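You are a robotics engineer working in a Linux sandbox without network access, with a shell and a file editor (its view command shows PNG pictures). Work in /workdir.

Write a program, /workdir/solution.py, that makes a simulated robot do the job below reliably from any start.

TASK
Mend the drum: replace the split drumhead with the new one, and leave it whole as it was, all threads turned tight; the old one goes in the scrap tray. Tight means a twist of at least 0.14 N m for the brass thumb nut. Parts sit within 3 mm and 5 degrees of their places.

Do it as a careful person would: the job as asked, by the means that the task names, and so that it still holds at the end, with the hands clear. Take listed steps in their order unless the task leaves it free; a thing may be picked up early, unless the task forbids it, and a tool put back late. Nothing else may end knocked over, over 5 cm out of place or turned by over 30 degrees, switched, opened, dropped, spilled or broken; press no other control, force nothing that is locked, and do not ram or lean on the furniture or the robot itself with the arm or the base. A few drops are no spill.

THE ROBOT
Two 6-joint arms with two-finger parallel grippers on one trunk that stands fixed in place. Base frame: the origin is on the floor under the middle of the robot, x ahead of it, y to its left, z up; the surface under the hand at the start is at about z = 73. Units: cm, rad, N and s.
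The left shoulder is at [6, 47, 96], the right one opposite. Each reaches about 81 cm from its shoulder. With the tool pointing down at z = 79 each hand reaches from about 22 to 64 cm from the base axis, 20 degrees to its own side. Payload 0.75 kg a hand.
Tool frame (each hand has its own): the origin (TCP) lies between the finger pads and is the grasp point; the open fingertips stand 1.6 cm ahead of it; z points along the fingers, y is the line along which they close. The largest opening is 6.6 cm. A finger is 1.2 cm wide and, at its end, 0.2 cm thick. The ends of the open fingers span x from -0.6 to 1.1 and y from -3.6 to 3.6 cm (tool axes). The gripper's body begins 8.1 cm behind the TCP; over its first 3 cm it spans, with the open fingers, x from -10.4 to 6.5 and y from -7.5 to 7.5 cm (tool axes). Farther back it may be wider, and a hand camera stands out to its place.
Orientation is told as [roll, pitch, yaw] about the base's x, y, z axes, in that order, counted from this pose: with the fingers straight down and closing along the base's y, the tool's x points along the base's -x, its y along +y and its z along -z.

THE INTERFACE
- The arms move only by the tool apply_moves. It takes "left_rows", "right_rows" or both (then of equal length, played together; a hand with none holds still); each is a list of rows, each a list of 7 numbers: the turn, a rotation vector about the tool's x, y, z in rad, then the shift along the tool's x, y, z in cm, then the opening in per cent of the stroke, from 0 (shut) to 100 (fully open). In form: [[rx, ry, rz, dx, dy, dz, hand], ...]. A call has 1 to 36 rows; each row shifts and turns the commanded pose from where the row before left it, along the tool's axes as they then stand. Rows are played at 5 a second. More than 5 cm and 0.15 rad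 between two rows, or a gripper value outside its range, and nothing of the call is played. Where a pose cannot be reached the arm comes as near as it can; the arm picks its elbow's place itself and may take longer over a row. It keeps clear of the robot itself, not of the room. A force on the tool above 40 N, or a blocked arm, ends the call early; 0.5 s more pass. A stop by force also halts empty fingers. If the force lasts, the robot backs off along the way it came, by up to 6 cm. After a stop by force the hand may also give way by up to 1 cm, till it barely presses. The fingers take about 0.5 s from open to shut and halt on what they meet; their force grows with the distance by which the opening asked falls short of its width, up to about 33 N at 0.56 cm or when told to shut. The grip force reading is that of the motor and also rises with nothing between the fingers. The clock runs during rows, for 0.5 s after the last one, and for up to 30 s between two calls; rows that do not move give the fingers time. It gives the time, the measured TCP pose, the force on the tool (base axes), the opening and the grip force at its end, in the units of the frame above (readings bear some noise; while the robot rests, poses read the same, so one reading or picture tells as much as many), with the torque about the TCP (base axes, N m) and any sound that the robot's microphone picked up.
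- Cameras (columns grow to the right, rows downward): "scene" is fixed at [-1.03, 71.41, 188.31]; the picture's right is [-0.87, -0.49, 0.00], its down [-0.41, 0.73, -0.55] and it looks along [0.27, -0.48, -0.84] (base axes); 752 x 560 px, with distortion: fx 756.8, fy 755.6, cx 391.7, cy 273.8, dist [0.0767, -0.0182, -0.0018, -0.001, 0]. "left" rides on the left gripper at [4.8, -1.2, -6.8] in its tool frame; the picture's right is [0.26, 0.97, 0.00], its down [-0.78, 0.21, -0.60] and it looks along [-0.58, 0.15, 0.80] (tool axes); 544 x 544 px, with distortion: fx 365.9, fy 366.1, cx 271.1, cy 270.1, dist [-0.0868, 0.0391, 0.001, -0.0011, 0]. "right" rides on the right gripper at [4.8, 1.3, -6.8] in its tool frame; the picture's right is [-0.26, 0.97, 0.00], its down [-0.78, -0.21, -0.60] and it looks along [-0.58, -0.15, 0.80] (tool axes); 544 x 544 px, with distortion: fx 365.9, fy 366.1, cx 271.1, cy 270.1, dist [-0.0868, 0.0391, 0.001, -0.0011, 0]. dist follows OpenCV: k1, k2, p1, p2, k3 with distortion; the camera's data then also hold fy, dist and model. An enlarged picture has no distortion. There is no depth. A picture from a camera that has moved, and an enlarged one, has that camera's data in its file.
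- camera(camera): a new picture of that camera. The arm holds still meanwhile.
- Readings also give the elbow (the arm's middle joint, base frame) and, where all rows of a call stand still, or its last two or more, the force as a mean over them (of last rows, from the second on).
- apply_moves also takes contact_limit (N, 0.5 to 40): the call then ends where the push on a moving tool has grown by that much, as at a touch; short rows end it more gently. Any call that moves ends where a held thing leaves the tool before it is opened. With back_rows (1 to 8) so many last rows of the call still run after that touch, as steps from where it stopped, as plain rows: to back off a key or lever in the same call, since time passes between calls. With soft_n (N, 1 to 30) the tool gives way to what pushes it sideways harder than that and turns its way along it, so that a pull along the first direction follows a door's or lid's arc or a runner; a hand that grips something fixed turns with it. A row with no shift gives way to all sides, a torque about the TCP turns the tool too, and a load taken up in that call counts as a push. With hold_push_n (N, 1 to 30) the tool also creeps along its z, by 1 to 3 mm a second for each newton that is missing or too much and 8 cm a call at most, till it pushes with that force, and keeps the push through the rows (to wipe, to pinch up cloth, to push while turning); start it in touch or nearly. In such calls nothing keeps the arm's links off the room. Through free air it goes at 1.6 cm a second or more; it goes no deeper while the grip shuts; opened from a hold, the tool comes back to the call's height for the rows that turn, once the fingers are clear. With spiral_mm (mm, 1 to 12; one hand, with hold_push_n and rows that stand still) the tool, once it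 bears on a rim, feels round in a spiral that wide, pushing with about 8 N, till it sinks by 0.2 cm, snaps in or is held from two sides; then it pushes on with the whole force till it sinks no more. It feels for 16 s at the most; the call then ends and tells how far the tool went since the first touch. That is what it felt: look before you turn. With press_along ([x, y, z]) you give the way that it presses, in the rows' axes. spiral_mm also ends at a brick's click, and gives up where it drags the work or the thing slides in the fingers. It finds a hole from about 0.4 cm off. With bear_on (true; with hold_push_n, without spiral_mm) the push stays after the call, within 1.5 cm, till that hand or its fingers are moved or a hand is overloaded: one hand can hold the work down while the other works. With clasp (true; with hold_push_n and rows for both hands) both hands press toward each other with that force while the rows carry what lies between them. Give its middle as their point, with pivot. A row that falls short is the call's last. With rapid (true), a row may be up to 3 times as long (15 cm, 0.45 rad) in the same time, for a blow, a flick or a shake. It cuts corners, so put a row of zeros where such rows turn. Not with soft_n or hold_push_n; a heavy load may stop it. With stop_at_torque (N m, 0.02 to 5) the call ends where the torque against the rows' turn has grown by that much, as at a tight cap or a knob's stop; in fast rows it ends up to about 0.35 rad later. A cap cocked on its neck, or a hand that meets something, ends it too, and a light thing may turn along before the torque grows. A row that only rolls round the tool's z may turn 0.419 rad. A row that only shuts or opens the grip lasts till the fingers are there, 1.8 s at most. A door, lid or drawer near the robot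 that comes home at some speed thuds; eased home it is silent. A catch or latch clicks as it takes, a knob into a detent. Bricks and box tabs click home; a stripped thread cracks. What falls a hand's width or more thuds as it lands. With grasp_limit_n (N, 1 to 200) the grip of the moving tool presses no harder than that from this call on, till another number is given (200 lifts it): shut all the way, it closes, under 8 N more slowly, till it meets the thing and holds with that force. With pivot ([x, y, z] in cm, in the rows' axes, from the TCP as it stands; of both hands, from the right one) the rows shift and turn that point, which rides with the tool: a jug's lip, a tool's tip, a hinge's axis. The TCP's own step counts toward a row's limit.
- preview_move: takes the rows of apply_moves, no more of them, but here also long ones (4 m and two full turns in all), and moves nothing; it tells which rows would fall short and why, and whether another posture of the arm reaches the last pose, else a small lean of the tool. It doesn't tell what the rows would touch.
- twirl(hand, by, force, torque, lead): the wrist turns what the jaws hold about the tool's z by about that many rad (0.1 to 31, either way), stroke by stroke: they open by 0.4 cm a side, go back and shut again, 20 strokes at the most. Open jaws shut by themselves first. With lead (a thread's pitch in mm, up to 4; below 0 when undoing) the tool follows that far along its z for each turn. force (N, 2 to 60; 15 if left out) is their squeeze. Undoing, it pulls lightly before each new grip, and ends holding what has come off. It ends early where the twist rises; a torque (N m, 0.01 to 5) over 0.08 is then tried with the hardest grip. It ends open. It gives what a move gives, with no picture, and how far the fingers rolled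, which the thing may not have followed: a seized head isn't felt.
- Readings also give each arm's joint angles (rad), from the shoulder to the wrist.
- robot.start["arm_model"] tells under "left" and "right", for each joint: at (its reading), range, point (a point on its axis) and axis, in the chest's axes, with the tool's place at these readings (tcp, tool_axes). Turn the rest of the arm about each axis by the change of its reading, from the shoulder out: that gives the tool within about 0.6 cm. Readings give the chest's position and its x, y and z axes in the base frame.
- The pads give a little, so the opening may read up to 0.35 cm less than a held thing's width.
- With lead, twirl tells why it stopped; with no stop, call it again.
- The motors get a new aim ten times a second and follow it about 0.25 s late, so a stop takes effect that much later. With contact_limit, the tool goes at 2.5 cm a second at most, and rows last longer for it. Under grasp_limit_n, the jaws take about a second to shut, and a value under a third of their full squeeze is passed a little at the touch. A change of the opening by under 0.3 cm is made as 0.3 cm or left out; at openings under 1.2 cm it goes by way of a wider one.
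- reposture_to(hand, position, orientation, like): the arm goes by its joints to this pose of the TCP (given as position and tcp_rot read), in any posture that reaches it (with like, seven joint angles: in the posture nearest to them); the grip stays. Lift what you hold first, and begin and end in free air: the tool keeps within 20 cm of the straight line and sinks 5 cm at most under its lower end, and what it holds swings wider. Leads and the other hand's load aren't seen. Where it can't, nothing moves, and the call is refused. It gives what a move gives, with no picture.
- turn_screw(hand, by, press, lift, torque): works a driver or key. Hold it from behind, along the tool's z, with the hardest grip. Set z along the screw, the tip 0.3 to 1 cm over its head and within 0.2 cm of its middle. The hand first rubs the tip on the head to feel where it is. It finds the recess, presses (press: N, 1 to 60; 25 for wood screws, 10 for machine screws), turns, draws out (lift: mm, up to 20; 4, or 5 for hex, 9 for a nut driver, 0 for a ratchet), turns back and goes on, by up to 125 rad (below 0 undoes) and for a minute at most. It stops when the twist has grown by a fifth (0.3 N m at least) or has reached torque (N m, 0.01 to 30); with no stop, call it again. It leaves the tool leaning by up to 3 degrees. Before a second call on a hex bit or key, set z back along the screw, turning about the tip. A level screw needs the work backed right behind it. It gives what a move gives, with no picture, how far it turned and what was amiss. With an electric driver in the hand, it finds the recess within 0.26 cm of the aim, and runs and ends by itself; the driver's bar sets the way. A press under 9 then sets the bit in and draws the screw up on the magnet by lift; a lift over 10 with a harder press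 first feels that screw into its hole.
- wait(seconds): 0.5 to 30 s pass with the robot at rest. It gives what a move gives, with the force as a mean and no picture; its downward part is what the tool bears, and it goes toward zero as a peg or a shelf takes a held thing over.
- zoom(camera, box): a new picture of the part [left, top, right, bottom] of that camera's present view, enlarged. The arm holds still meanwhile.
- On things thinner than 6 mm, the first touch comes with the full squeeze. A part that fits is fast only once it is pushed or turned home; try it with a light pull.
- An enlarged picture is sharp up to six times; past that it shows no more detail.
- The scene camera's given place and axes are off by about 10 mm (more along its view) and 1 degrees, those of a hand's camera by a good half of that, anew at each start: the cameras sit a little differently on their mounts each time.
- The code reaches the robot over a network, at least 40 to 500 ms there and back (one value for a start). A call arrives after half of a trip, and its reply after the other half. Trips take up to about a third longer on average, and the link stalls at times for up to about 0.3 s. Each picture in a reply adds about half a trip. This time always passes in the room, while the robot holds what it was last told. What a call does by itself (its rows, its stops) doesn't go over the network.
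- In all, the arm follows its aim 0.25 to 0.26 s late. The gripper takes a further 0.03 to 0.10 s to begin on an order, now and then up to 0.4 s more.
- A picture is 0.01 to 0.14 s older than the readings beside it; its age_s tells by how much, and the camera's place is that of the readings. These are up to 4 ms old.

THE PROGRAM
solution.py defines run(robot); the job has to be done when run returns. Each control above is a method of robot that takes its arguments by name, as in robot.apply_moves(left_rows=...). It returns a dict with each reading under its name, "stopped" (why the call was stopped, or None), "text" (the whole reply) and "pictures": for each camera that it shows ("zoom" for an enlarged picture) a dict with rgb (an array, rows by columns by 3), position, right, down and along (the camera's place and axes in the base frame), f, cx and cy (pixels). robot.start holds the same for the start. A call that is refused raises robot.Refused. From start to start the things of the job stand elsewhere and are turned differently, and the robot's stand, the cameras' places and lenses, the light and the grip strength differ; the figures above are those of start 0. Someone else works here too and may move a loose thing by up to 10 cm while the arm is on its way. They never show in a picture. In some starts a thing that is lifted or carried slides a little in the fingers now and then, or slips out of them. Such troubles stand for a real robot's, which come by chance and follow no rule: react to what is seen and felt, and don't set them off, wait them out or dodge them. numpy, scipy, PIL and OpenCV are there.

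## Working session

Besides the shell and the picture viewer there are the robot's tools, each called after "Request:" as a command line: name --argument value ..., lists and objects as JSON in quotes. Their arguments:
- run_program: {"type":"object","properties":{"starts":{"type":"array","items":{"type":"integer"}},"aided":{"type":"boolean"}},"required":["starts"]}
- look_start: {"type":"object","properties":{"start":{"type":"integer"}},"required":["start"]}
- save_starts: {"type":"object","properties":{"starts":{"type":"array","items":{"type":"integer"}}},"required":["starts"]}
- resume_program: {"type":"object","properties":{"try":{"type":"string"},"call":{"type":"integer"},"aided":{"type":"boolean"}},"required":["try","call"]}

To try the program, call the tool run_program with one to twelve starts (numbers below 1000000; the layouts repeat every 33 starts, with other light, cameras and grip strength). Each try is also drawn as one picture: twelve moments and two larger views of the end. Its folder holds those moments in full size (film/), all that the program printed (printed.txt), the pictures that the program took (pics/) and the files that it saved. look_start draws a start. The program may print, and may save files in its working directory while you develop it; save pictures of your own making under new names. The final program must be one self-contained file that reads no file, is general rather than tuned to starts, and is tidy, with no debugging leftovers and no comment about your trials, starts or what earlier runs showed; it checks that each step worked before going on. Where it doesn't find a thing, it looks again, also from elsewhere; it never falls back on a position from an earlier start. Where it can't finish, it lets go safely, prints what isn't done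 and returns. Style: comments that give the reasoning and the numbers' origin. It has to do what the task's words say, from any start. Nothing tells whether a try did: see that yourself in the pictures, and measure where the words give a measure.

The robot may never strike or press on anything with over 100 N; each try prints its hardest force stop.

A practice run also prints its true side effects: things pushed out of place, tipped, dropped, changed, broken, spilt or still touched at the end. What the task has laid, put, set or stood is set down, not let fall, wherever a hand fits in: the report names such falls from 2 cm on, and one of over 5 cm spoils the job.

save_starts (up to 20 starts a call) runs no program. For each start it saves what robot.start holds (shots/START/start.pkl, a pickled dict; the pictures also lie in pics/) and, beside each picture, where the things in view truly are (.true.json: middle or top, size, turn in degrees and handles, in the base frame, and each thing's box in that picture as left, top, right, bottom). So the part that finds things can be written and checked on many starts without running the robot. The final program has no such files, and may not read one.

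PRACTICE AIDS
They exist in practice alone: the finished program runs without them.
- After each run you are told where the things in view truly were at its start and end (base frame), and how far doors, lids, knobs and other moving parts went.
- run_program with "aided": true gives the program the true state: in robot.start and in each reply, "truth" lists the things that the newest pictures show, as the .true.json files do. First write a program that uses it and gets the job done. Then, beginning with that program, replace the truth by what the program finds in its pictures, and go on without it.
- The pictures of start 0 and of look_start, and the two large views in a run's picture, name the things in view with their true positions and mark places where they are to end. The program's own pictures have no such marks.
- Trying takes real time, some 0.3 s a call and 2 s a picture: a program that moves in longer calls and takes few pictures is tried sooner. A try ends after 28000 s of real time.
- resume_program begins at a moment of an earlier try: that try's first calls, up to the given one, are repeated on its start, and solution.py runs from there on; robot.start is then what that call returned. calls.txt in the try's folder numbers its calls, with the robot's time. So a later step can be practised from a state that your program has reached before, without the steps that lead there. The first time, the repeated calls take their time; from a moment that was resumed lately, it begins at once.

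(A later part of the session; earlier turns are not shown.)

View /workdir/dev/m0.png

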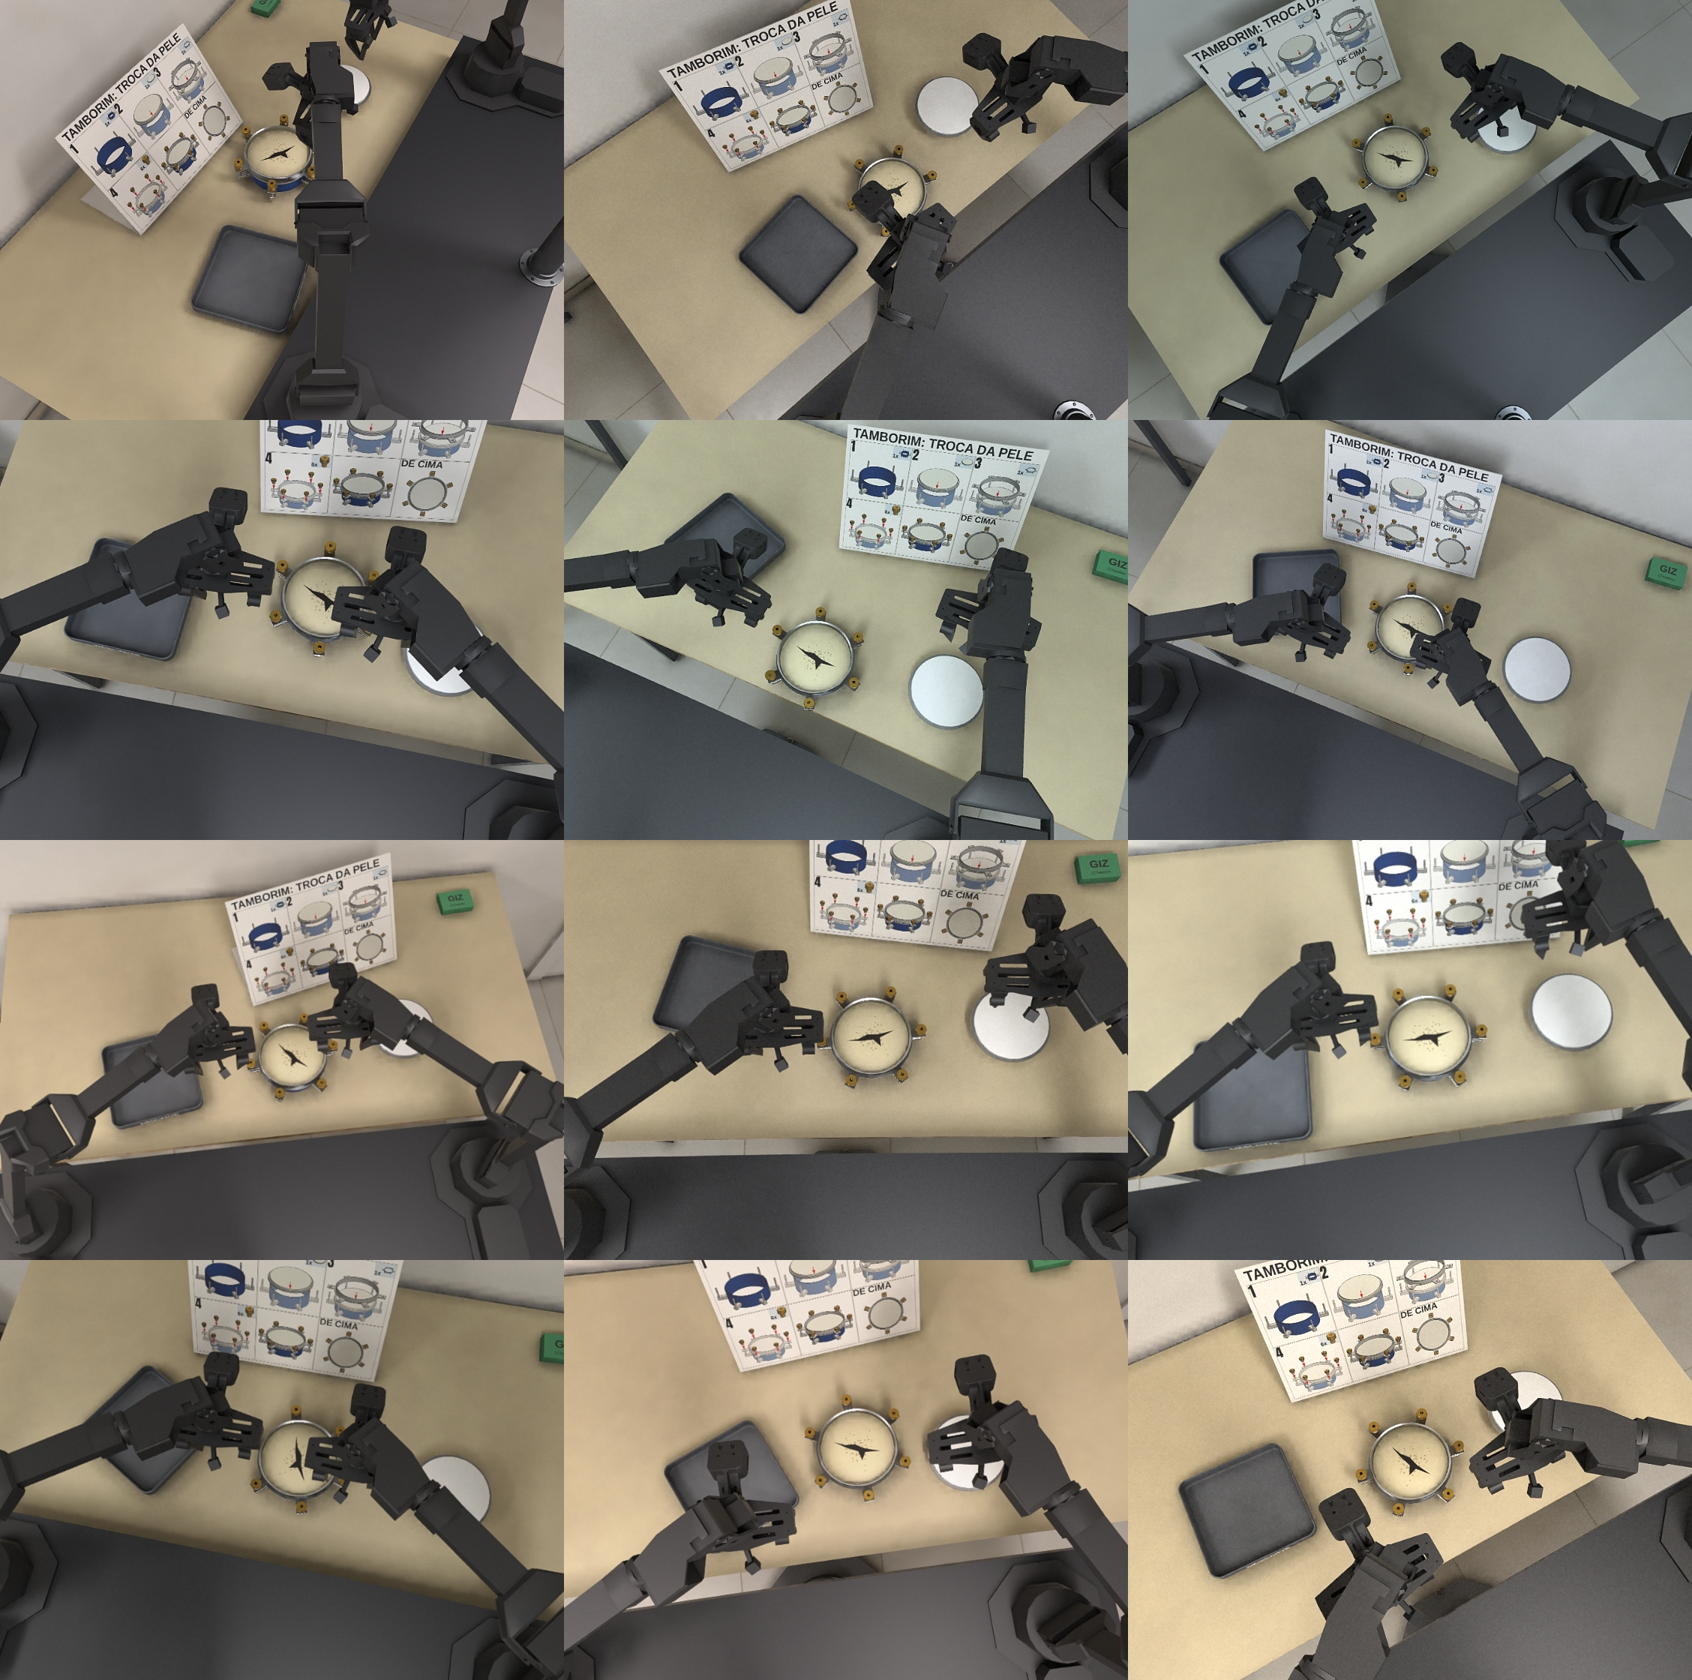

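View /workdir/dev/m1.png

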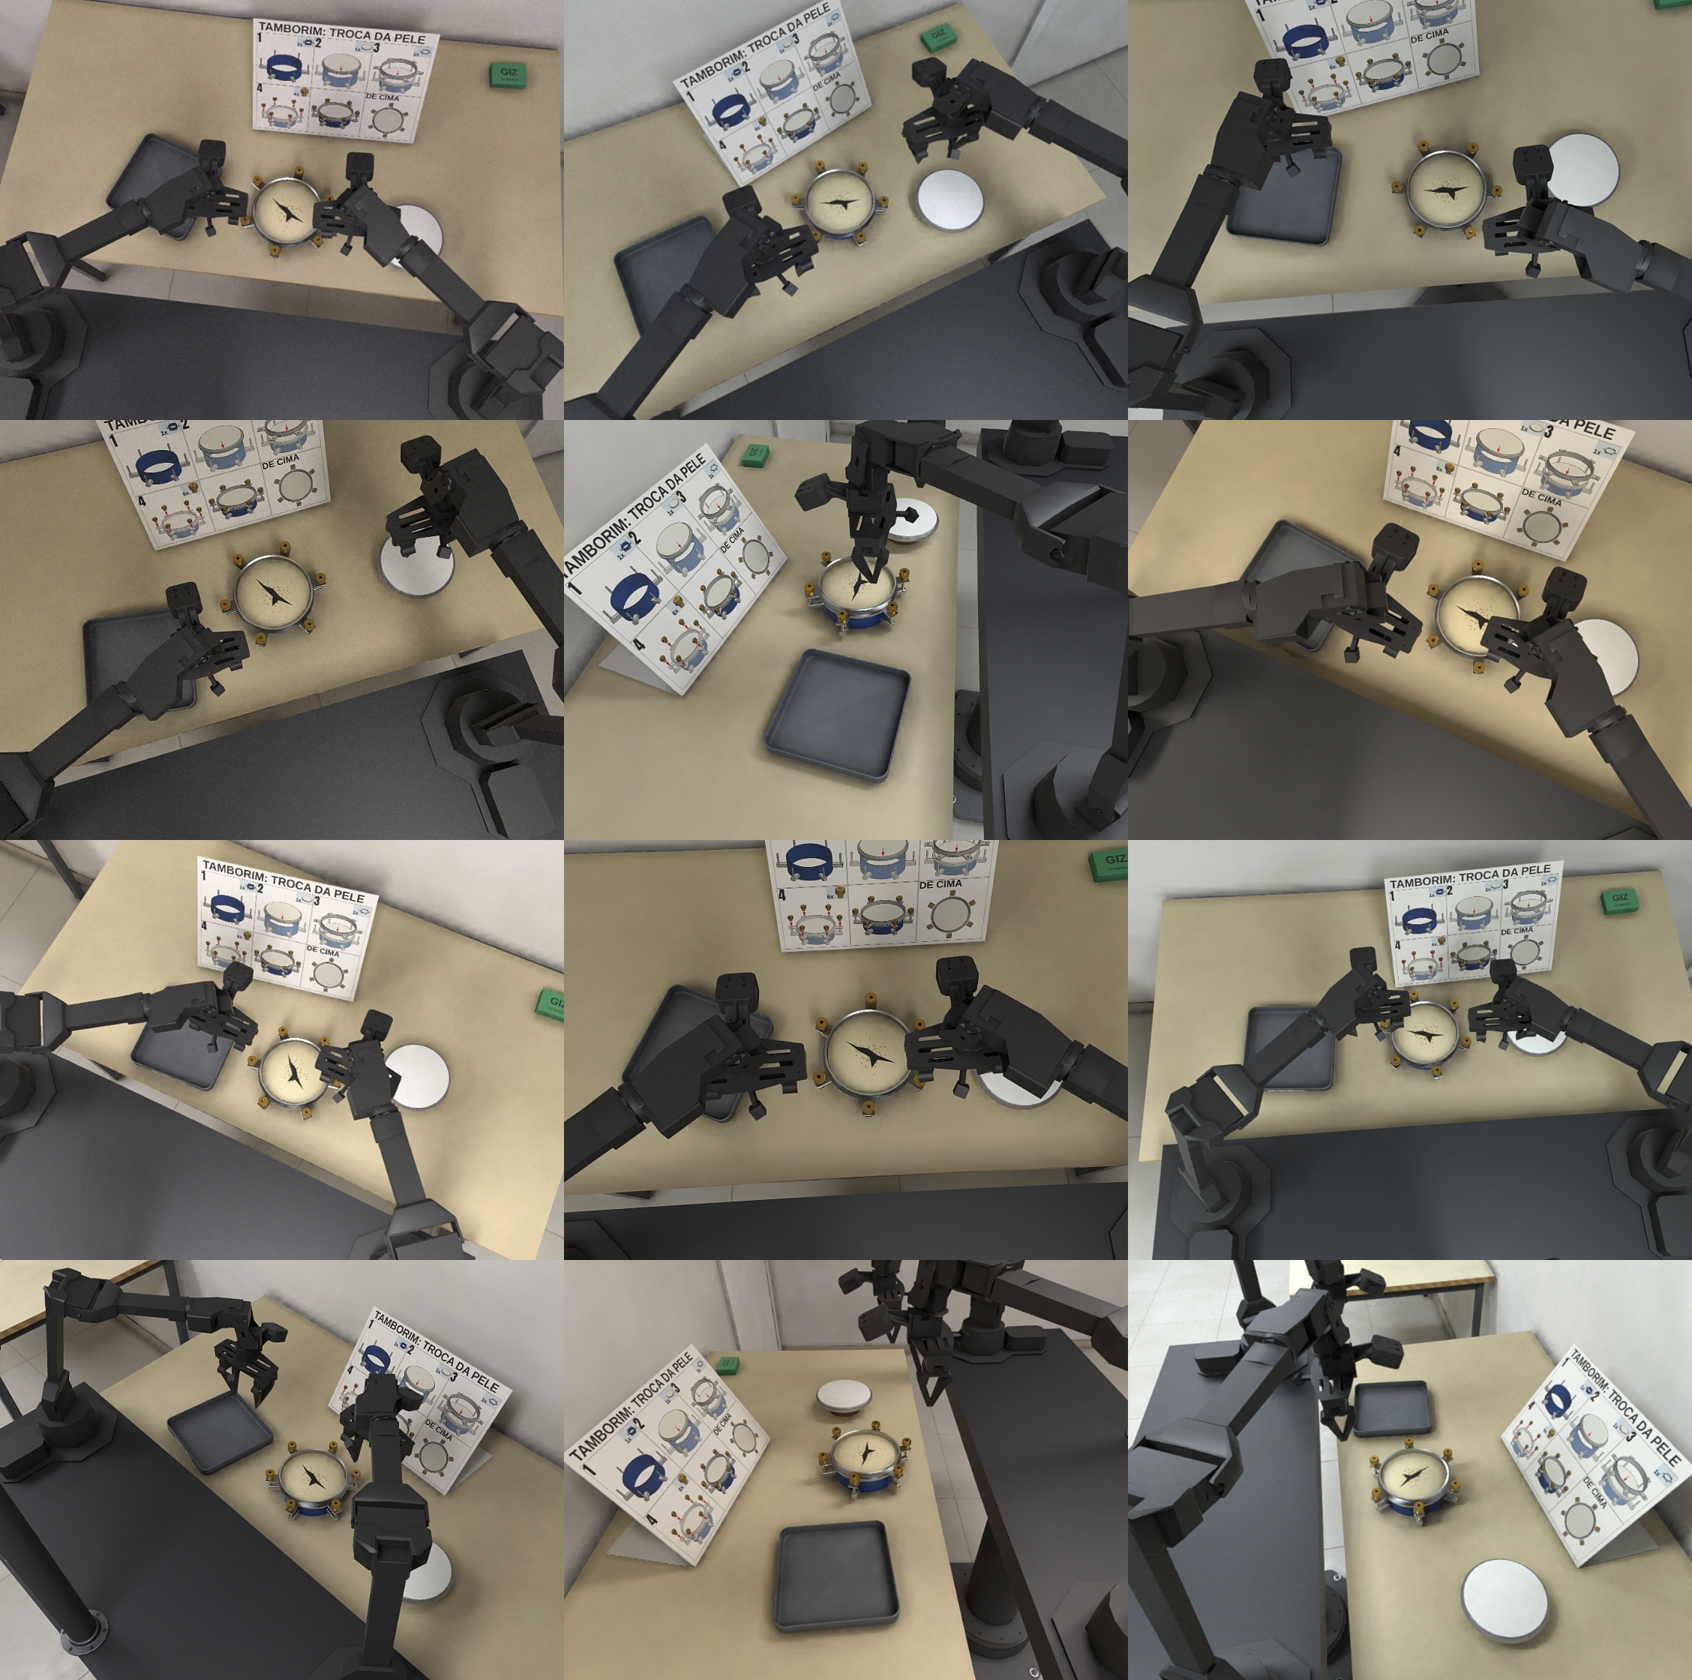

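```bash
cd /workdir; cat > dev/lib0.py <<'E'
import numpy as np, cv2, math, pickle, time
from scipy.spatial.transform import Rotation as Rot
R0=np.diag([-1.,1.,-1.])
def rpy2R(r): return Rot.from_euler('xyz',r).as_matrix()@R0
def R2rpy(R): return Rot.from_matrix(R@R0.T).as_euler('xyz')
def rv(v): return Rot.from_rotvec(v).as_matrix()
def logR(R): return Rot.from_matrix(R).as_rotvec()
class Arm:
    def __init__(s,robot,side,st):
        s.robot=robot; s.side=side; s.grip=100; s.upd(st); s.cp=s.p.copy(); s.cR=s.R.copy()
    def upd(s,r):
        s.r=r; s.p=np.array(r[s.side+'_position']); s.R=rpy2R(r[s.side+'_tcp_rot']); s.w=r[s.side+'_width']; s.f=np.array(r[s.side+'_force'])
    def rows(s,p,R,step=3.,astep=.12,grip=None):
        p=np.array(p,float)
        d=p-s.cp; w=logR(s.cR.T@R)
        n=max(1,int(math.ceil(max(np.linalg.norm(d)/step,np.linalg.norm(w)/astep))))
        rows=[];Rc=s.cR.copy()
        if grip is not None: s.grip=grip
        for i in range(n):
            rows.append([*(w/n),*(Rc.T@d/n),s.grip]); Rc=Rc@rv(w/n)
        return [[float(x) for x in r] for r in rows]
    def go(s,p,R=None,step=3.,astep=.12,grip=None,still=0,**kw):
        if R is None: R=s.cR
        rows=s.rows(p,R,step,astep,grip)+[[0,0,0,0,0,0,s.grip]]*still
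        for i in range(0,len(rows),36):
            r=s.robot.apply_moves(**{s.side+'_rows':rows[i:i+36]},**kw); s.upd(r)
            if r['stopped']: break
        s.cp=np.array(p,float); s.cR=R
        print(s.side,'cmd',np.round(s.cp,2),np.round(R2rpy(R),3),'err',np.round(s.p-s.cp,2),np.round(logR(s.R@R.T),3),'f',s.f,'w',s.w,'t',r['time_s'],r['stopped'])
        return r
def save(name,pic):
    cv2.imwrite(name+'.png',pic['rgb'][:,:,::-1]); pickle.dump(pic,open(name+'.pkl','wb'))
E
cat dev/lib0.py > solution.py; cat >> solution.py <<'E'
def run(robot):
    st=robot.start
    print(st.keys()); print(st.get('truth'))
    L=Arm(robot,'left',st); R=Arm(robot,'right',st)
    r=L.go([30,30,105],rpy2R([0,0,0]))
    print(r.keys(), r['text'], r['pictures'].keys())
    r=R.go([30,-30,105],rpy2R([0,0,0]))
    r=robot.zoom(camera='scene',box=[60,20,330,330]); print(r.keys(), r['text'])
    r=robot.zoom(camera='scene',box=[300,145,430,275])
    R.go([44,-3,92],rpy2R([0,0,0])); robot.camera(camera='right')
    R.go([33.8,-1.6,86],rpy2R([0,0,0])); r=robot.camera(camera='right'); print(r['text'],r.get('truth'))
    R.go([33.8,-1.6,83],rpy2R([0,0,0])); robot.camera(camera='right')
    R.go([33.8,-1.6,90],rpy2R([0,0,0]))
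    R.go([40,-20,90],rpy2R([0.5,0,1.2]))
    R.go([40,-20,80],rpy2R([0,-0.6,1.57])); robot.camera(camera='right')
    robot.zoom(camera='right',box=[150,100,400,350])
    R.go([40,-20,92],rpy2R([0,-0.6,1.57]))
    R.go([41,-32,90],rpy2R([0,0,0])); robot.camera(camera='right')
    R.go([28,-32,84],rpy2R([0,-0.5,0])); robot.camera(camera='right')
E
```

```text
(no output)
```

Request:
run_program --starts '[0]' --aided true

```text
start 0: the program ran to its end; ended at 24 s after 20 calls; force stops 0; side effects: none; picture: runs/004_start0/film.png
truly, at the start (base frame, cm): blue drum shell middle [44.0, -3.1, 76.2], turned -99.0 degrees; drum hoop middle [44.0, -3.1, 79.0], turned -99.0 degrees; new drumhead middle [41.1, -32.5, 77.5], turned -70.0 degrees; brass thumb nut middle [47.8, -12.8, 79.5], turned -99.0 degrees; brass thumb nut middle [54.3, -4.7, 79.5], turned -99.0 degrees; brass thumb nut middle [50.5, 5.0, 79.5], turned -99.0 degrees; brass thumb nut middle [40.3, 6.6, 79.5], turned -99.0 degrees; brass thumb nut middle [33.8, -1.6, 79.5], turned -99.0 degrees; brass thumb nut middle [37.5, -11.3, 79.5], turned -99.0 degrees; split drumhead middle [44.0, -3.1, 78.0], turned -99.0 degrees; drum scrap top [33.4, 27.5, 73.4], turned -78.0 degrees; scrap tray middle [33.4, 27.5, 74.4], turned -78.0 degrees
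truly, at the end (base frame, cm): blue drum shell middle [44.0, -3.1, 76.2], turned -99.0 degrees; drum hoop middle [44.0, -3.1, 79.0], turned -99.0 degrees; new drumhead middle [41.1, -32.5, 77.5], turned -70.0 degrees; brass thumb nut middle [47.8, -12.8, 79.5], turned -99.0 degrees; brass thumb nut middle [54.3, -4.7, 79.5], turned -99.0 degrees; brass thumb nut middle [50.5, 5.0, 79.5], turned -99.0 degrees; brass thumb nut middle [40.3, 6.6, 79.5], turned -99.0 degrees; brass thumb nut middle [33.8, -1.6, 79.5], turned -99.0 degrees; brass thumb nut middle [37.5, -11.3, 79.5], turned -99.0 degrees; split drumhead middle [44.0, -3.1, 78.0], turned -99.0 degrees; drum scrap top [33.4, 27.5, 73.4], turned -78.0 degrees; round wooden rest middle [41.1, -32.5, 75.5], turned -70.0 degrees; scrap tray middle [33.4, 27.5, 74.4], turned -78.0 degrees
 'tilt': 0, 'foot_top_z': [78.0, 79.9]}, {'name': 'new drumhead', 'centre': [41.1, -32.5, 77.5], 'size': [16.8, 16.6, 1.4], 'yaw': -70.0, 'tilt': 0, 'foot_top_z': [76.8, 78.2]}, {'name': 'brass thumb nut', 'centre': [47.8, -12.8, 79.5], 'size': [2.2, 2.2, 2.4], 'yaw': -99.0, 'tilt': 0, 'foot_top_z': [78.3, 80.7]}, {'name': 'brass thumb nut', 'centre': [54.3, -4.7, 79.5], 'size': [2.2, 2.2, 2.4], 'yaw': -99.0, 'tilt': 0, 'foot_top_z': [78.3, 80.7]}, {'name': 'brass thumb nut', 'centre': [50.5, 5.0, 79.5], 'size': [2.2, 2.2, 2.4], 'yaw': -99.0, 'tilt': 0, 'foot_top_z': [78.3, 80.7]}, {'name': 'brass thumb nut', 'centre': [40.3, 6.6, 79.5], 'size': [2.2, 2.2, 2.4], 'yaw': -99.0, 'tilt': 0, 'foot_top_z': [78.3, 80.7]}, {'name': 'brass thumb nut', 'centre': [33.8, -1.6, 79.5], 'size': [2.2, 2.2, 2.4], 'yaw': -99.0, 'tilt': 0, 'foot_top_z': [78.3, 80.7]}, {'name': 'brass thumb nut', 'centre': [37.5, -11.3, 79.5], 'size': [2.2, 2.2,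 2.4], 'yaw': -99.0, 'tilt': 0, 'foot_top_z': [78.3, 80.7]}, {'name': 'split drumhead', 'centre': [44.0, -3.1, 78.0], 'size': [16.8, 16.6, 1.4], 'yaw': -99.0, 'tilt': 0, 'foot_top_z': [77.3, 78.7]}, {'name': 'drum scrap', 'top': [33.4, 27.5, 73.4], 'size': [21.4, 21.4], 'yaw': -78.0}, {'name': 'scrap tray', 'centre': [33.4, 27.5, 74.4], 'size': [22.0, 22.0, 2.8], 'yaw': -78.0, 'tilt': 0, 'foot_top_z': [73.0, 75.8]}, {'name': 'round wooden rest', 'centre': [41.1, -32.5, 75.5], 'size': [10.0, 10.0, 5.0], 'yaw': -70.0, 'tilt': 0, 'foot_top_z': [73.0, 78.0]}, {'name': 'drum leaflet', 'centre': [70.9, 8.7, 86.3], 'size': [42.0, 19.3, 26.5], 'yaw': -93.0, 'tilt': 0, 'foot_top_z': [73.0, 99.5]}]
right cmd [33.8 -1.6 83. ] [0. 0. 0.] err [0.08 0.23 0.68] [ 0.005 -0.004  0.007] f [1.  1.5 3.8] w 6.6 t 10.3 None
right cmd [33.8 -1.6 90. ] [0. 0. 0.] err [-0.17 -0.18 -1.49] [-0.026  0.016  0.007] f [ 1.1  1.9 -6.1] w 6.6 t 11.8 None
right cmd [ 40. -20.  90.] [0.5 0.  1.2] err [-0.09 -0.08  0.17] [ 0.003 -0.002 -0.006] f [-9.8 -5.4  0. ] w 6.6 t 14.7 None
right cmd [ 40. -20.  80.] [ 0.   -0.6   1.57] err [0.11 0.43 0.35] [ 0.007 -0.003  0.004] f [2.1 1.3 3.7] w 6.6 t 16.8 None
right cmd [ 40. -20.  92.] [ 0.   -0.6   1.57] err [-0.26  0.03 -0.91] [-0.003  0.022 -0.   ] f [ 0.8  1.1 -6.4] w 6.6 t 18.7 None
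right cmd [ 41. -32.  90.] [0. 0. 0.] err [-0.16  0.14  0.1 ] [0.012 0.002 0.009] f [-7.9 -3.6  0. ] w 6.6 t 22.2 None
right cmd [ 28. -32.  84.] [ 0.  -0.5  0. ] err [0.3  0.13 0.05] [ 0.009  0.003 -0.012] f [ 4.7  6.3 -2.7] w 6.6 t 24.0 None
```

```bash
cd /workdir; ls -R runs/004_start0; cat runs/004_start0/calls.txt; cut -c1-700 runs/004_start0/printed.txt
```

```text
runs/004_start0:
calls.txt
film
film.png
pics
printed.txt
solution.py

runs/004_start0/film:
00_0s.png
01_0s.png
02_8s.png
03_8s.png
04_8s.png
05_15s.png
06_15s.png
07_22s.png
08_22s.png
09_22s.png
10_24s.png
11_24s.png

runs/004_start0/pics:
000_left.json
000_left.png
000_right.json
000_right.png
000_scene.json
000_scene.png
003_zoom.json
003_zoom.png
004_zoom.json
004_zoom.png
007_right.json
007_right.png
009_right.json
009_right.png
011_right.json
011_right.png
016_right.json
016_right.png
017_zoom.json
017_zoom.png
021_right.json
021_right.png
023_right.json
023_right.png
1 2.2 s apply_moves
2 3.9 s apply_moves
3 4.0 s zoom
4 4.2 s zoom
5 7.6 s apply_moves
6 7.7 s camera
7 9.3 s apply_moves
8 9.4 s camera
9 10.3 s apply_moves
10 10.5 s camera
11 11.8 s apply_moves
12 14.7 s apply_moves
13 16.8 s apply_moves
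14 16.9 s camera
15 17.2 s zoom
16 18.7 s apply_moves
17 22.2 s apply_moves
18 22.3 s camera
19 24.0 s apply_moves
20 24.2 s camera
dict_keys(['stopped', 'text', 'time_s', 'left_position', 'left_tcp_rot', 'left_force', 'left_moment', 'left_width', 'left_gripper_force', 'left_joint angles', 'left_elbow', 'right_position', 'right_tcp_rot', 'right_force', 'right_moment', 'right_width', 'right_gripper_force', 'right_joint angles', 'right_elbow', 'chest position', 'chest axes', 'truth', 'pictures', 'arm_model'])
[{'name': 'blue drum shell', 'centre': [44.0, -3.1, 76.2], 'size': [19.9, 22.2, 6.3], 'yaw': -99.0, 'tilt': 0, 'foot_top_z': [73.0, 79.3]}, {'name': 'drum hoop', 'centre': [44.0, -3.1, 79.0], 'size': [21.0, 23.0, 1.9], 'yaw': -99.0, 'tilt': 0, 'foot_top_z': [78.0, 79.9]}, {'name': 'new drumhead', 'centre': [41.1, -32.5, 77.5], 'size': [16.8, 16.6, 1.4], 'yaw': -70.0, 'tilt': 0, 'foot_top_z': [76.8, 78.2]}, {'name': 'brass thumb nut', 'centre': [47.8, -12.8, 79.5], 'size': [2.2, 2.2, 2.4], 'yaw': -99.0, 'tilt': 0, 'foot_top_z': [78.3, 80.7]}, {'name': 'brass thumb nut', 'centre': [54.3, -4.7, 79.5], 'size': [2.2, 2.2, 2.4], 'yaw': -99.0, 'tilt': 0, 'foot_top_z': [78.3, 80.7]}, {'name': 'brass
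left cmd [ 30.  30. 105.] [0. 0. 0.] err [-0.02 -0.19 -0.01] [-0.003  0.009  0.005] f [ 7.  -3.5  2.6] w 6.6 t 2.2 None
dict_keys(['stopped', 'text', 'time_s', 'left_position', 'left_tcp_rot', 'left_force', 'left_moment', 'left_width', 'left_gripper_force', 'left_joint angles', 'left_elbow', 'right_position', 'right_tcp_rot', 'right_force', 'right_moment', 'right_width', 'right_gripper_force', 'right_joint angles', 'right_elbow', "left joints allow a turn about the tool's z of", 'chest position', 'chest axes', 'truth', 'pictures']) time_s: 2.2
left_position: [29.98, 29.81, 104.99]
left_tcp_rot: [-0.003, 0.009, 0.005]
left_force: [7.0, -3.5, 2.6]
left_moment: [0.09, 0.18, 0.03]
left_width: 6.6
left_gripper_force: 0.1
left_joint angles: [0.616, -0.206, 0.0, 1.831, 0.009, 1.524, 0.62]
left_elbow: [5.71, 47.18, 126.59]
right_position: [30.35, -18.05, 107.56]
right_tcp_rot: [-0.011, 0.007, 0.003]
right_force: [1.8, 2.4, 2.2]
right_moment: [-0.17, 0.07, 0.0]
right_width: 6.6
right_gripper_force: 0.1
right_joint angles: [0.871, 0.073, 0.0, 1.429, 0.0, 1.653, 0.867]
right_elbow: [11.2, -40.8, 125.49]
left joints allow a turn about the tool's z of: [3.665, -2.443]
chest position: [0.0, -0.01, 95.98]
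chest axes: [[1.0, 0.0, 0.0], [0.0, 1.0, 0.0], [0.0, 0.0, 1.0]] dict_keys([])
right cmd [ 30. -30. 105.] [0. 0. 0.] err [ 0.1   0.12 -0.15] [-0.002  0.007  0.002] f [6.1 4.4 3.2] w 6.6 t 3.9 None
dict_keys(['stopped', 'text', '1.82 times; it has an f, cx and cy of its own', 'truth', 'pictures']) 1.82 times; it has an f, cx and cy of its own
right cmd [44. -3. 92.] [0. 0. 0.] err [0.14 0.03 0.05] [0.002 0.002 0.005] f [ -8.4 -10.   -1.3] w 6.6 t 7.6 None
right cmd [33.8 -1.6 86. ] [0. 0. 0.] err [ 0.02  0.14 -0.93] [-0.016  0.009  0.009] f [ 8.3 14.9 -2. ] w 6.6 t 9.3 None
taken [{'name': 'blue drum shell', 'centre': [44.0, -3.1, 76.2], 'size': [19.9, 22.2, 6.3], 'yaw': -99.0, 'tilt': 0, 'foot_top_z': [73.0, 79.3]}, {'name': 'drum hoop', 'centre': [44.0, -3.1, 79.0], 'size': [21.0, 23.0, 1.9], 'yaw': -99.0, 'tilt': 0, 'foot_top_z': [78.0, 79.9]}, {'name': 'new drumhead', 'centre': [41.1, -32.5, 77.5], 'size': [16.8, 16.6, 1.4], 'yaw': -70.0, 'tilt': 0, 'foot_top_z': [76.8, 78.2]}, {'name': 'brass thumb nut', 'centre': [47.8, -12.8, 79.5], 'size': [2.2, 2.2, 2.4], 'yaw': -99.0, 'tilt': 0, 'foot_top_z': [78.3, 80.7]}, {'name': 'brass thumb nut', 'centre': [54.3, -4.7, 79.5], 'size': [2.2, 2.2, 2.4], 'yaw': -99.0, 'tilt': 0, 'foot_top_z': [78.3, 80.7]}, {'name': 
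right cmd [33.8 -1.6 83. ] [0. 0. 0.] err [0.08 0.23 0.68] [ 0.005 -0.004  0.007] f [1.  1.5 3.8] w 6.6 t 10.3 None
right cmd [33.8 -1.6 90. ] [0. 0. 0.] err [-0.17 -0.18 -1.49] [-0.026  0.016  0.007] f [ 1.1  1.9 -6.1] w 6.6 t 11.8 None
right cmd [ 40. -20.  90.] [0.5 0.  1.2] err [-0.09 -0.08  0.17] [ 0.003 -0.002 -0.006] f [-9.8 -5.4  0. ] w 6.6 t 14.7 None
right cmd [ 40. -20.  80.] [ 0.   -0.6   1.57] err [0.11 0.43 0.35] [ 0.007 -0.003  0.004] f [2.1 1.3 3.7] w 6.6 t 16.8 None
right cmd [ 40. -20.  92.] [ 0.   -0.6   1.57] err [-0.26  0.03 -0.91] [-0.003  0.022 -0.   ] f [ 0.8  1.1 -6.4] w 6.6 t 18.7 None
right cmd [ 41. -32.  90.] [0. 0. 0.] err [-0.16  0.14  0.1 ] [0.012 0.002 0.009] f [-7.9 -3.6  0. ] w 6.6 t 22.2 None
right cmd [ 28. -32.  84.] [ 0.  -0.5  0. ] err [0.3  0.13 0.05] [ 0.009  0.003 -0.012] f [ 4.7  6.3 -2.7] w 6.6 t 24.0 None
```

```bash
cd /workdir; cat > dev/mont.py <<'E'
import sys
from PIL import Image, ImageDraw
# usage: mont.py out cols size files...
out,cols,size=sys.argv[1],int(sys.argv[2]),int(sys.argv[3]); fs=sys.argv[4:]
rows=(len(fs)+cols-1)//cols
W=Image.new('RGB',(cols*size,rows*size))
for i,f in enumerate(fs):
    im=Image.open(f).convert('RGB'); k=size/max(im.size); im=im.resize((int(im.size[0]*k),int(im.size[1]*k)),Image.LANCZOS)
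    ImageDraw.Draw(im).text((3,3),f.split('/')[-1],fill=(255,0,0))
    W.paste(im,((i%cols)*size,(i//cols)*size))
W.save(out)
E
cd runs/004_start0/pics; python3 /workdir/dev/mont.py /workdir/dev/v.png 3 544 003_zoom.png 004_zoom.png 007_right.png 009_right.png 011_right.png 016_right.png 017_zoom.png 021_right.png 023_right.png; cat 017_zoom.json; python3 -c "
from PIL import Image; print(Image.open('017_zoom.png').size, Image.open('004_zoom.png').size)"
```

```text
{"position": [38.9, -27.27, 83.26], "right": [-0.968, 0.2077, 0.1411], "down": [0.1998, 0.2966, 0.9339], "along": [0.1522, 0.9322, -0.3287], "f": 775.0, "cx": 262.7, "cy": 371.5, "age_s": 0.02}(544, 544) (752, 561)
```

View /workdir/dev/v.png

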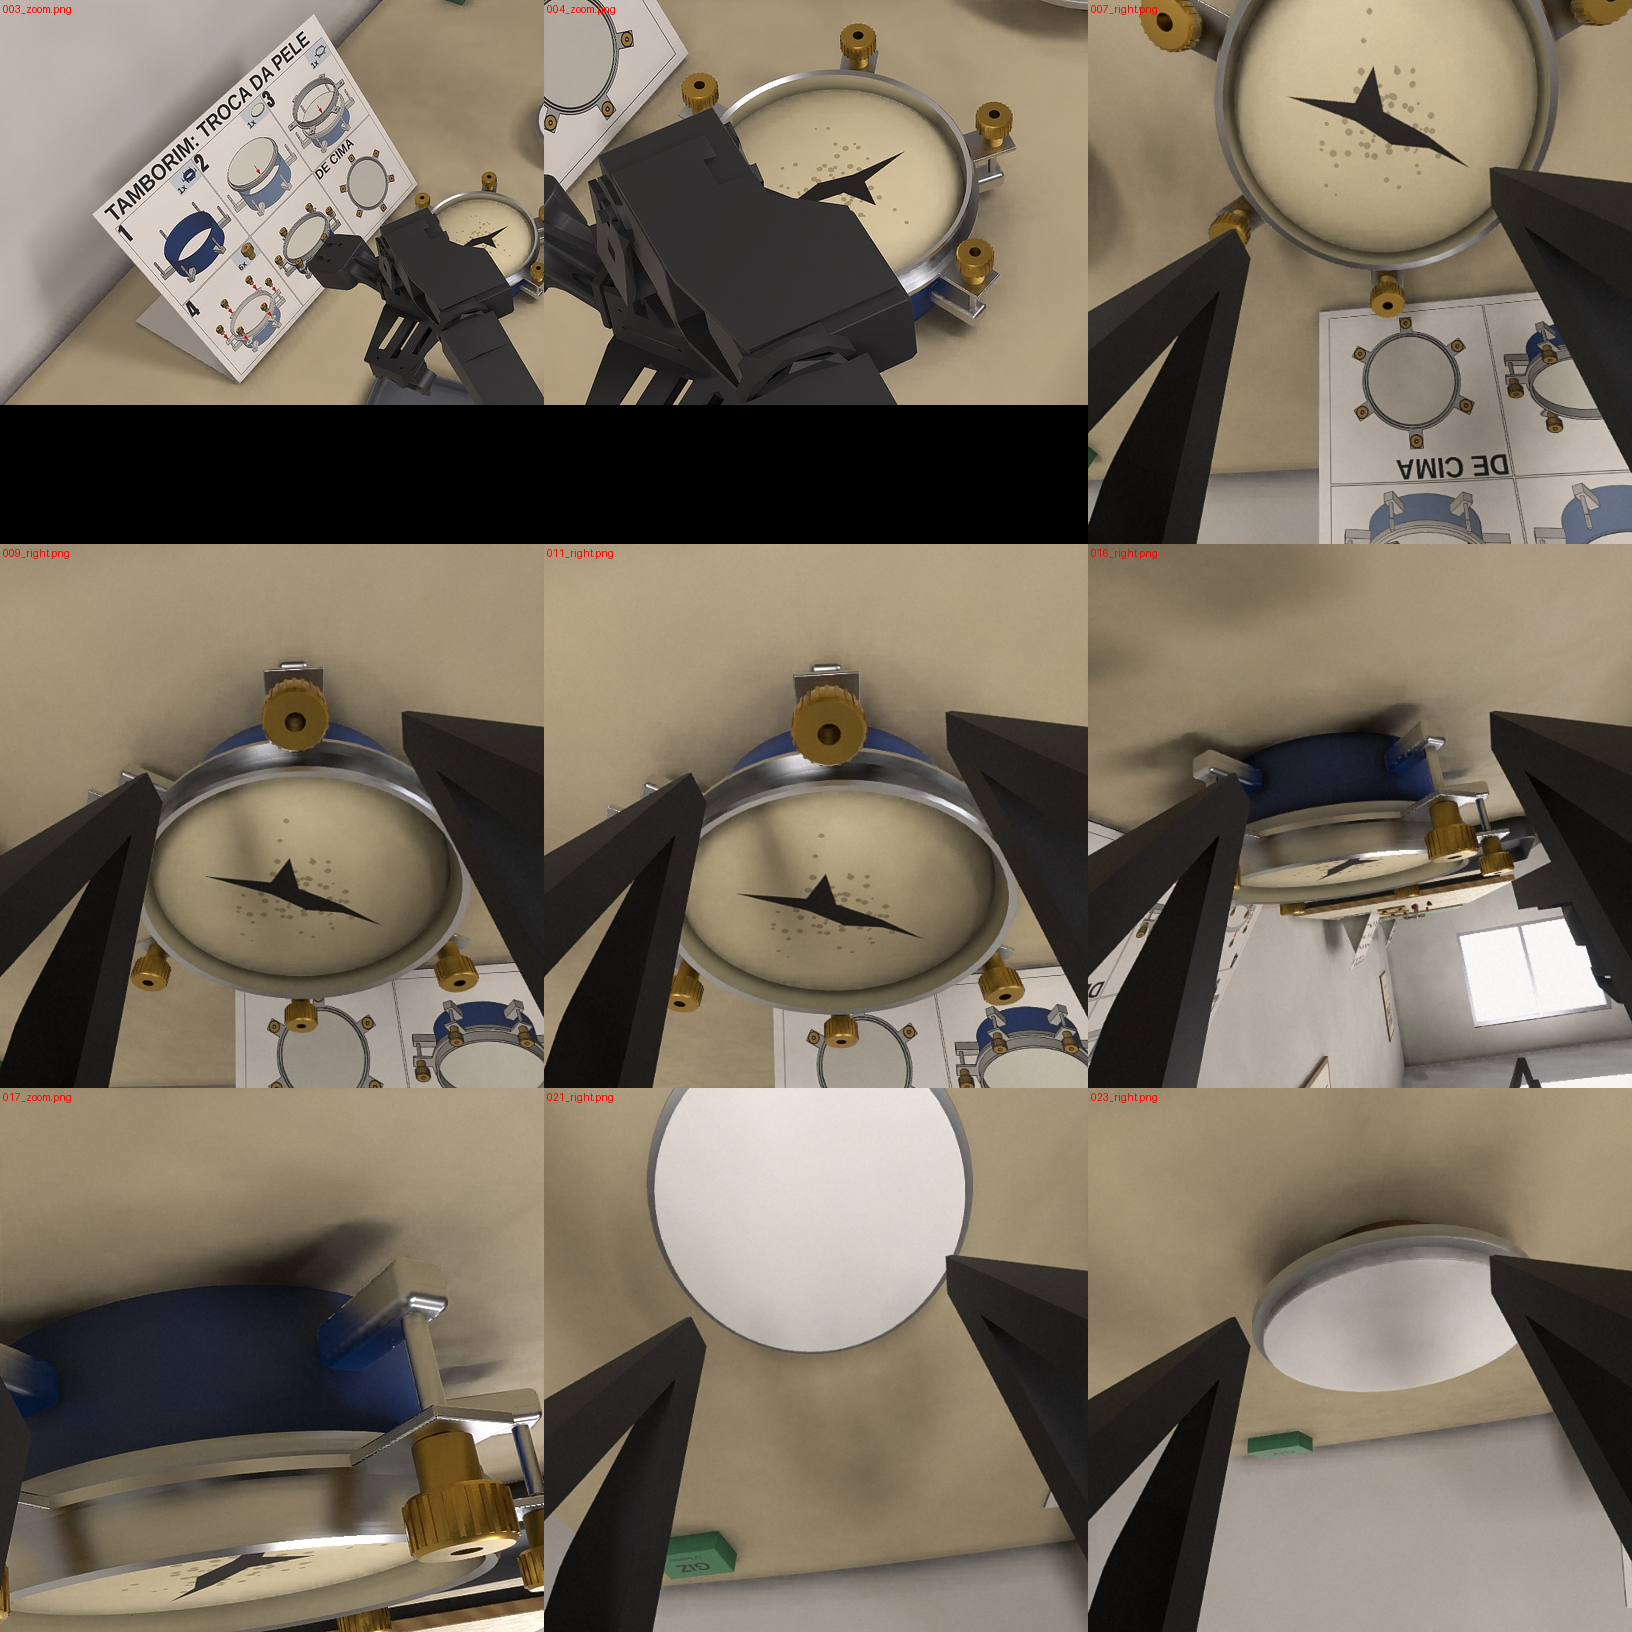

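```bash
cd /workdir; cat > dev/kin.py <<'E'
import numpy as np
from scipy.spatial.transform import Rotation as Rot
class Kin:
    def __init__(s,m,chest):
        idx=[0,1,3,4,5,6]; s.idx=idx
        s.q0=np.array(m['at'])[idx]; s.pt=np.array(m['point'])[idx]+chest; a=np.array(m['axis'])[idx]; s.ax=a/np.linalg.norm(a,axis=1)[:,None]
        s.tcp=np.array(m['tcp'])+chest; s.T=Rot.from_matrix(np.array(m['tool_axes']).T).as_matrix(); s.rng=np.array(m['range'])[idx]
    def fk(s,q):
        R=np.eye(3);t=np.zeros(3);A=[];P=[]
        for i in range(6):
            A.append(R@s.ax[i]);P.append(R@s.pt[i]+t)
            Ri=Rot.from_rotvec(s.ax[i]*(q[i]-s.q0[i])).as_matrix()
            t=t+R@(s.pt[i]-Ri@s.pt[i]);R=R@Ri
        p=R@s.tcp+t
        J=np.array([np.r_[np.cross(a,p-c),a] for a,c in zip(A,P)]).T
        return p,R@s.T,J
    def ik(s,p,R,q):
        q=np.array(q,float)
        for _ in range(30):
            p1,R1,J=s.fk(q); e=np.r_[p-p1,Rot.from_matrix(R@R1.T).as_rotvec()]
            d=np.linalg.solve(J,e); m=np.abs(d).max()
            q+=d*min(1,.4/max(m,1e-9))
            if m<1e-7: break
        return q
E
cat dev/lib0.py > solution.py; cat >> solution.py <<'E'
def run(robot):
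    st=robot.start
    L=Arm(robot,'left',st); R=Arm(robot,'right',st)
    log=[]
    def g(p,Rm,tag,**k):
        r=R.go(p,Rm,**k); log.append((tag,R.cp.copy(),R.cR.copy(),{k:v for k,v in r.items() if k not in('pictures','truth')}))
    L.go([25,40,105],rpy2R([0,0,0]))
    P=np.array([40,-10,90.]); Z=rpy2R([0,0,0])
    g(P,Z,'init')
    for k in range(3):
        r=robot.wait(seconds=1); print('wait',r['right_position'],r['right_force'])
    print(robot.preview_move(right_rows=[[0,0,0,0,0,1,100]])['text'])
    print(robot.preview_move(right_rows=[[0,0,0,-80,0,1,100]])['text'])
    seq=list(range(1,7))+list(range(5,-7,-1))+list(range(-5,1))
    for ax,stp in ((2,.4),(0,.12),(1,.12)):
        for k in seq:
            d=np.zeros(3); d[ax]=k*stp; g(P+d,Z,'t%d'%ax)
    for ax,stp in ((0,.008),(1,.008),(2,.008)):
        for k in seq:
            d=np.zeros(3); d[ax]=k*stp; g(P,rv(d)@Z,'r%d'%ax)
    rng=np.random.default_rng(0)
    for k in range(60):
        g(P+rng.uniform(-1,1,3)*[8,12,3],rv(rng.uniform(-1,1,3)*[.1,.1,.5])@Z,'rand',step=1.5,astep=.06)
    pickle.dump((st['arm_model'],st['chest position'],log),open('sysid.pkl','wb'))
E
```

```text
(no output)
```

Request:
run_program --starts '[0]'

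```text
start 0: the program ran to its end; ended at 285 s after 211 calls; force stops 0; side effects: none; picture: runs/005_start0/film.png
truly, at the start (base frame, cm): blue drum shell middle [44.0, -3.1, 76.2], turned -99.0 degrees; drum hoop middle [44.0, -3.1, 79.0], turned -99.0 degrees; new drumhead middle [41.1, -32.5, 77.5], turned -70.0 degrees; brass thumb nut middle [47.8, -12.8, 79.5], turned -99.0 degrees; brass thumb nut middle [54.3, -4.7, 79.5], turned -99.0 degrees; brass thumb nut middle [50.5, 5.0, 79.5], turned -99.0 degrees; brass thumb nut middle [40.3, 6.6, 79.5], turned -99.0 degrees; brass thumb nut middle [33.8, -1.6, 79.5], turned -99.0 degrees; brass thumb nut middle [37.5, -11.3, 79.5], turned -99.0 degrees; split drumhead middle [44.0, -3.1, 78.0], turned -99.0 degrees; drum scrap top [33.4, 27.5, 73.4], turned -78.0 degrees; scrap tray middle [33.4, 27.5, 74.4], turned -78.0 degrees
truly, at the end (base frame, cm): blue drum shell middle [44.0, -3.1, 76.2], turned -99.0 degrees; drum hoop middle [44.0, -3.1, 79.0], turned -99.0 degrees; new drumhead middle [41.1, -32.5, 77.5], turned -70.0 degrees; brass thumb nut middle [47.8, -12.8, 79.5], turned -99.0 degrees; brass thumb nut middle [54.3, -4.7, 79.5], turned -99.0 degrees; brass thumb nut middle [50.5, 5.0, 79.5], turned -99.0 degrees; brass thumb nut middle [40.3, 6.6, 79.5], turned -99.0 degrees; brass thumb nut middle [33.8, -1.6, 79.5], turned -99.0 degrees; brass thumb nut middle [37.5, -11.3, 79.5], turned -99.0 degrees; split drumhead middle [44.0, -3.1, 78.0], turned -99.0 degrees; drum scrap top [33.4, 27.5, 73.4], turned -78.0 degrees; scrap tray middle [33.4, 27.5, 74.4], turned -78.0 degrees
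47.9  -3.25 89.91] [-0.03   0.07  -0.414] err [-3.67 -2.39  1.7 ] [ 0.008 -0.057 -0.079] f [-13.1 -13.1  -2.1] w 6.6 t 245.9 None
right cmd [43.33 -3.06 91.8 ] [-0.043  0.054 -0.276] err [-3.68 -2.08  0.12] [-0.004 -0.038 -0.087] f [ 4.1  5.4 -2.2] w 6.6 t 247.5 None
right cmd [ 37.8  -11.98  90.25] [-0.07  -0.037 -0.499] err [-4.3  -1.44  0.19] [-0.005 -0.042 -0.086] f [ 7.9 10.1 -0.8] w 6.6 t 249.7 None
right cmd [43.91 -1.55 87.83] [0.054 0.052 0.483] err [-3.56 -2.04  1.4 ] [ 0.006 -0.053 -0.085] f [ -9.7 -11.4  -1.5] w 6.6 t 253.8 None
right cmd [ 45.5  -11.82  92.88] [ 0.094 -0.011  0.253] err [-4.57 -2.1   0.38] [-0.005 -0.042 -0.081] f [9.9 9.  0.1] w 6.6 t 256.0 None
right cmd [ 46.62 -10.57  92.18] [ 0.034 -0.046  0.267] err [-4.6  -2.32  1.44] [ 0.017 -0.049 -0.085] f [-8.1 -7.7 -1.1] w 6.6 t 257.1 None
right cmd [ 41.13 -19.75  89.35] [-0.085 -0.008 -0.071] err [-5.09 -1.52  0.43] [ 0.003 -0.042 -0.081] f [ 7.4  7.5 -0.9] w 6.6 t 259.3 None
right cmd [38.78 -7.93 87.74] [0.091 0.022 0.325] err [-3.93 -1.75  1.08] [ 0.006 -0.056 -0.089] f [-6.2 -7.4 -1.1] w 6.6 t 261.8 None
right cmd [46.35 -8.   87.24] [0.044 0.007 0.326] err [-4.21 -2.26  1.49] [ 0.013 -0.05  -0.087] f [-9.  -9.2 -0.4] w 6.6 t 263.6 None
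right cmd [40.51 -2.48 92.98] [-0.026 -0.067 -0.107] err [-3.86 -1.9   1.18] [ 0.013 -0.054 -0.083] f [ -7.3 -12.2  -2.8] w 6.6 t 266.0 None
right cmd [ 44.05 -11.46  90.53] [-0.079  0.037 -0.222] err [-4.44 -1.94  0.33] [-0.002 -0.045 -0.086] f [ 8.7  8.  -2.4] w 6.6 t 268.0 None
right cmd [35.05 -1.29 90.39] [-0.019  0.077 -0.415] err [-3.59 -1.47  0.96] [ 0.003 -0.058 -0.078] f [ -5.6 -11.2  -1.3] w 6.6 t 270.7 None
right cmd [ 43.14 -14.13  88.05] [ 0.037 -0.024 -0.171] err [-4.65 -1.86  0.43] [-0.001 -0.035 -0.091] f [ 8.1  9.2 -2.8] w 6.6 t 273.5 None
right cmd [ 47.1  -17.22  90.07] [-0.106 -0.048  0.386] err [-5.27 -2.19  0.69] [ 0.008 -0.041 -0.09 ] f [-2.2 -2.  -3.1] w 6.6 t 276.2 None
right cmd [44.63 -8.64 88.33] [ 0.001 -0.098  0.213] err [-4.21 -2.25  1.39] [ 0.006 -0.052 -0.084] f [-7.5 -7.3 -0.3] w 6.6 t 278.2 None
right cmd [43.47 -6.49 90.67] [-0.087 -0.047  0.077] err [-4.14 -2.11  1.3 ] [ 0.014 -0.05  -0.081] f [-7.4 -9.9 -1.8] w 6.6 t 279.6 None
right cmd [38.31  1.81 92.54] [-0.067  0.025  0.195] err [-3.34 -1.69  1.19] [ 0.007 -0.061 -0.088] f [ -8.3 -15.6  -3. ] w 6.6 t 281.6 None
right cmd [ 34.18 -14.5   91.3 ] [ 0.083 -0.021 -0.262] err [-4.7  -1.07  0.25] [-0.005 -0.046 -0.082] f [ 5.7  8.7 -0.9] w 6.6 t 284.8 None
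```

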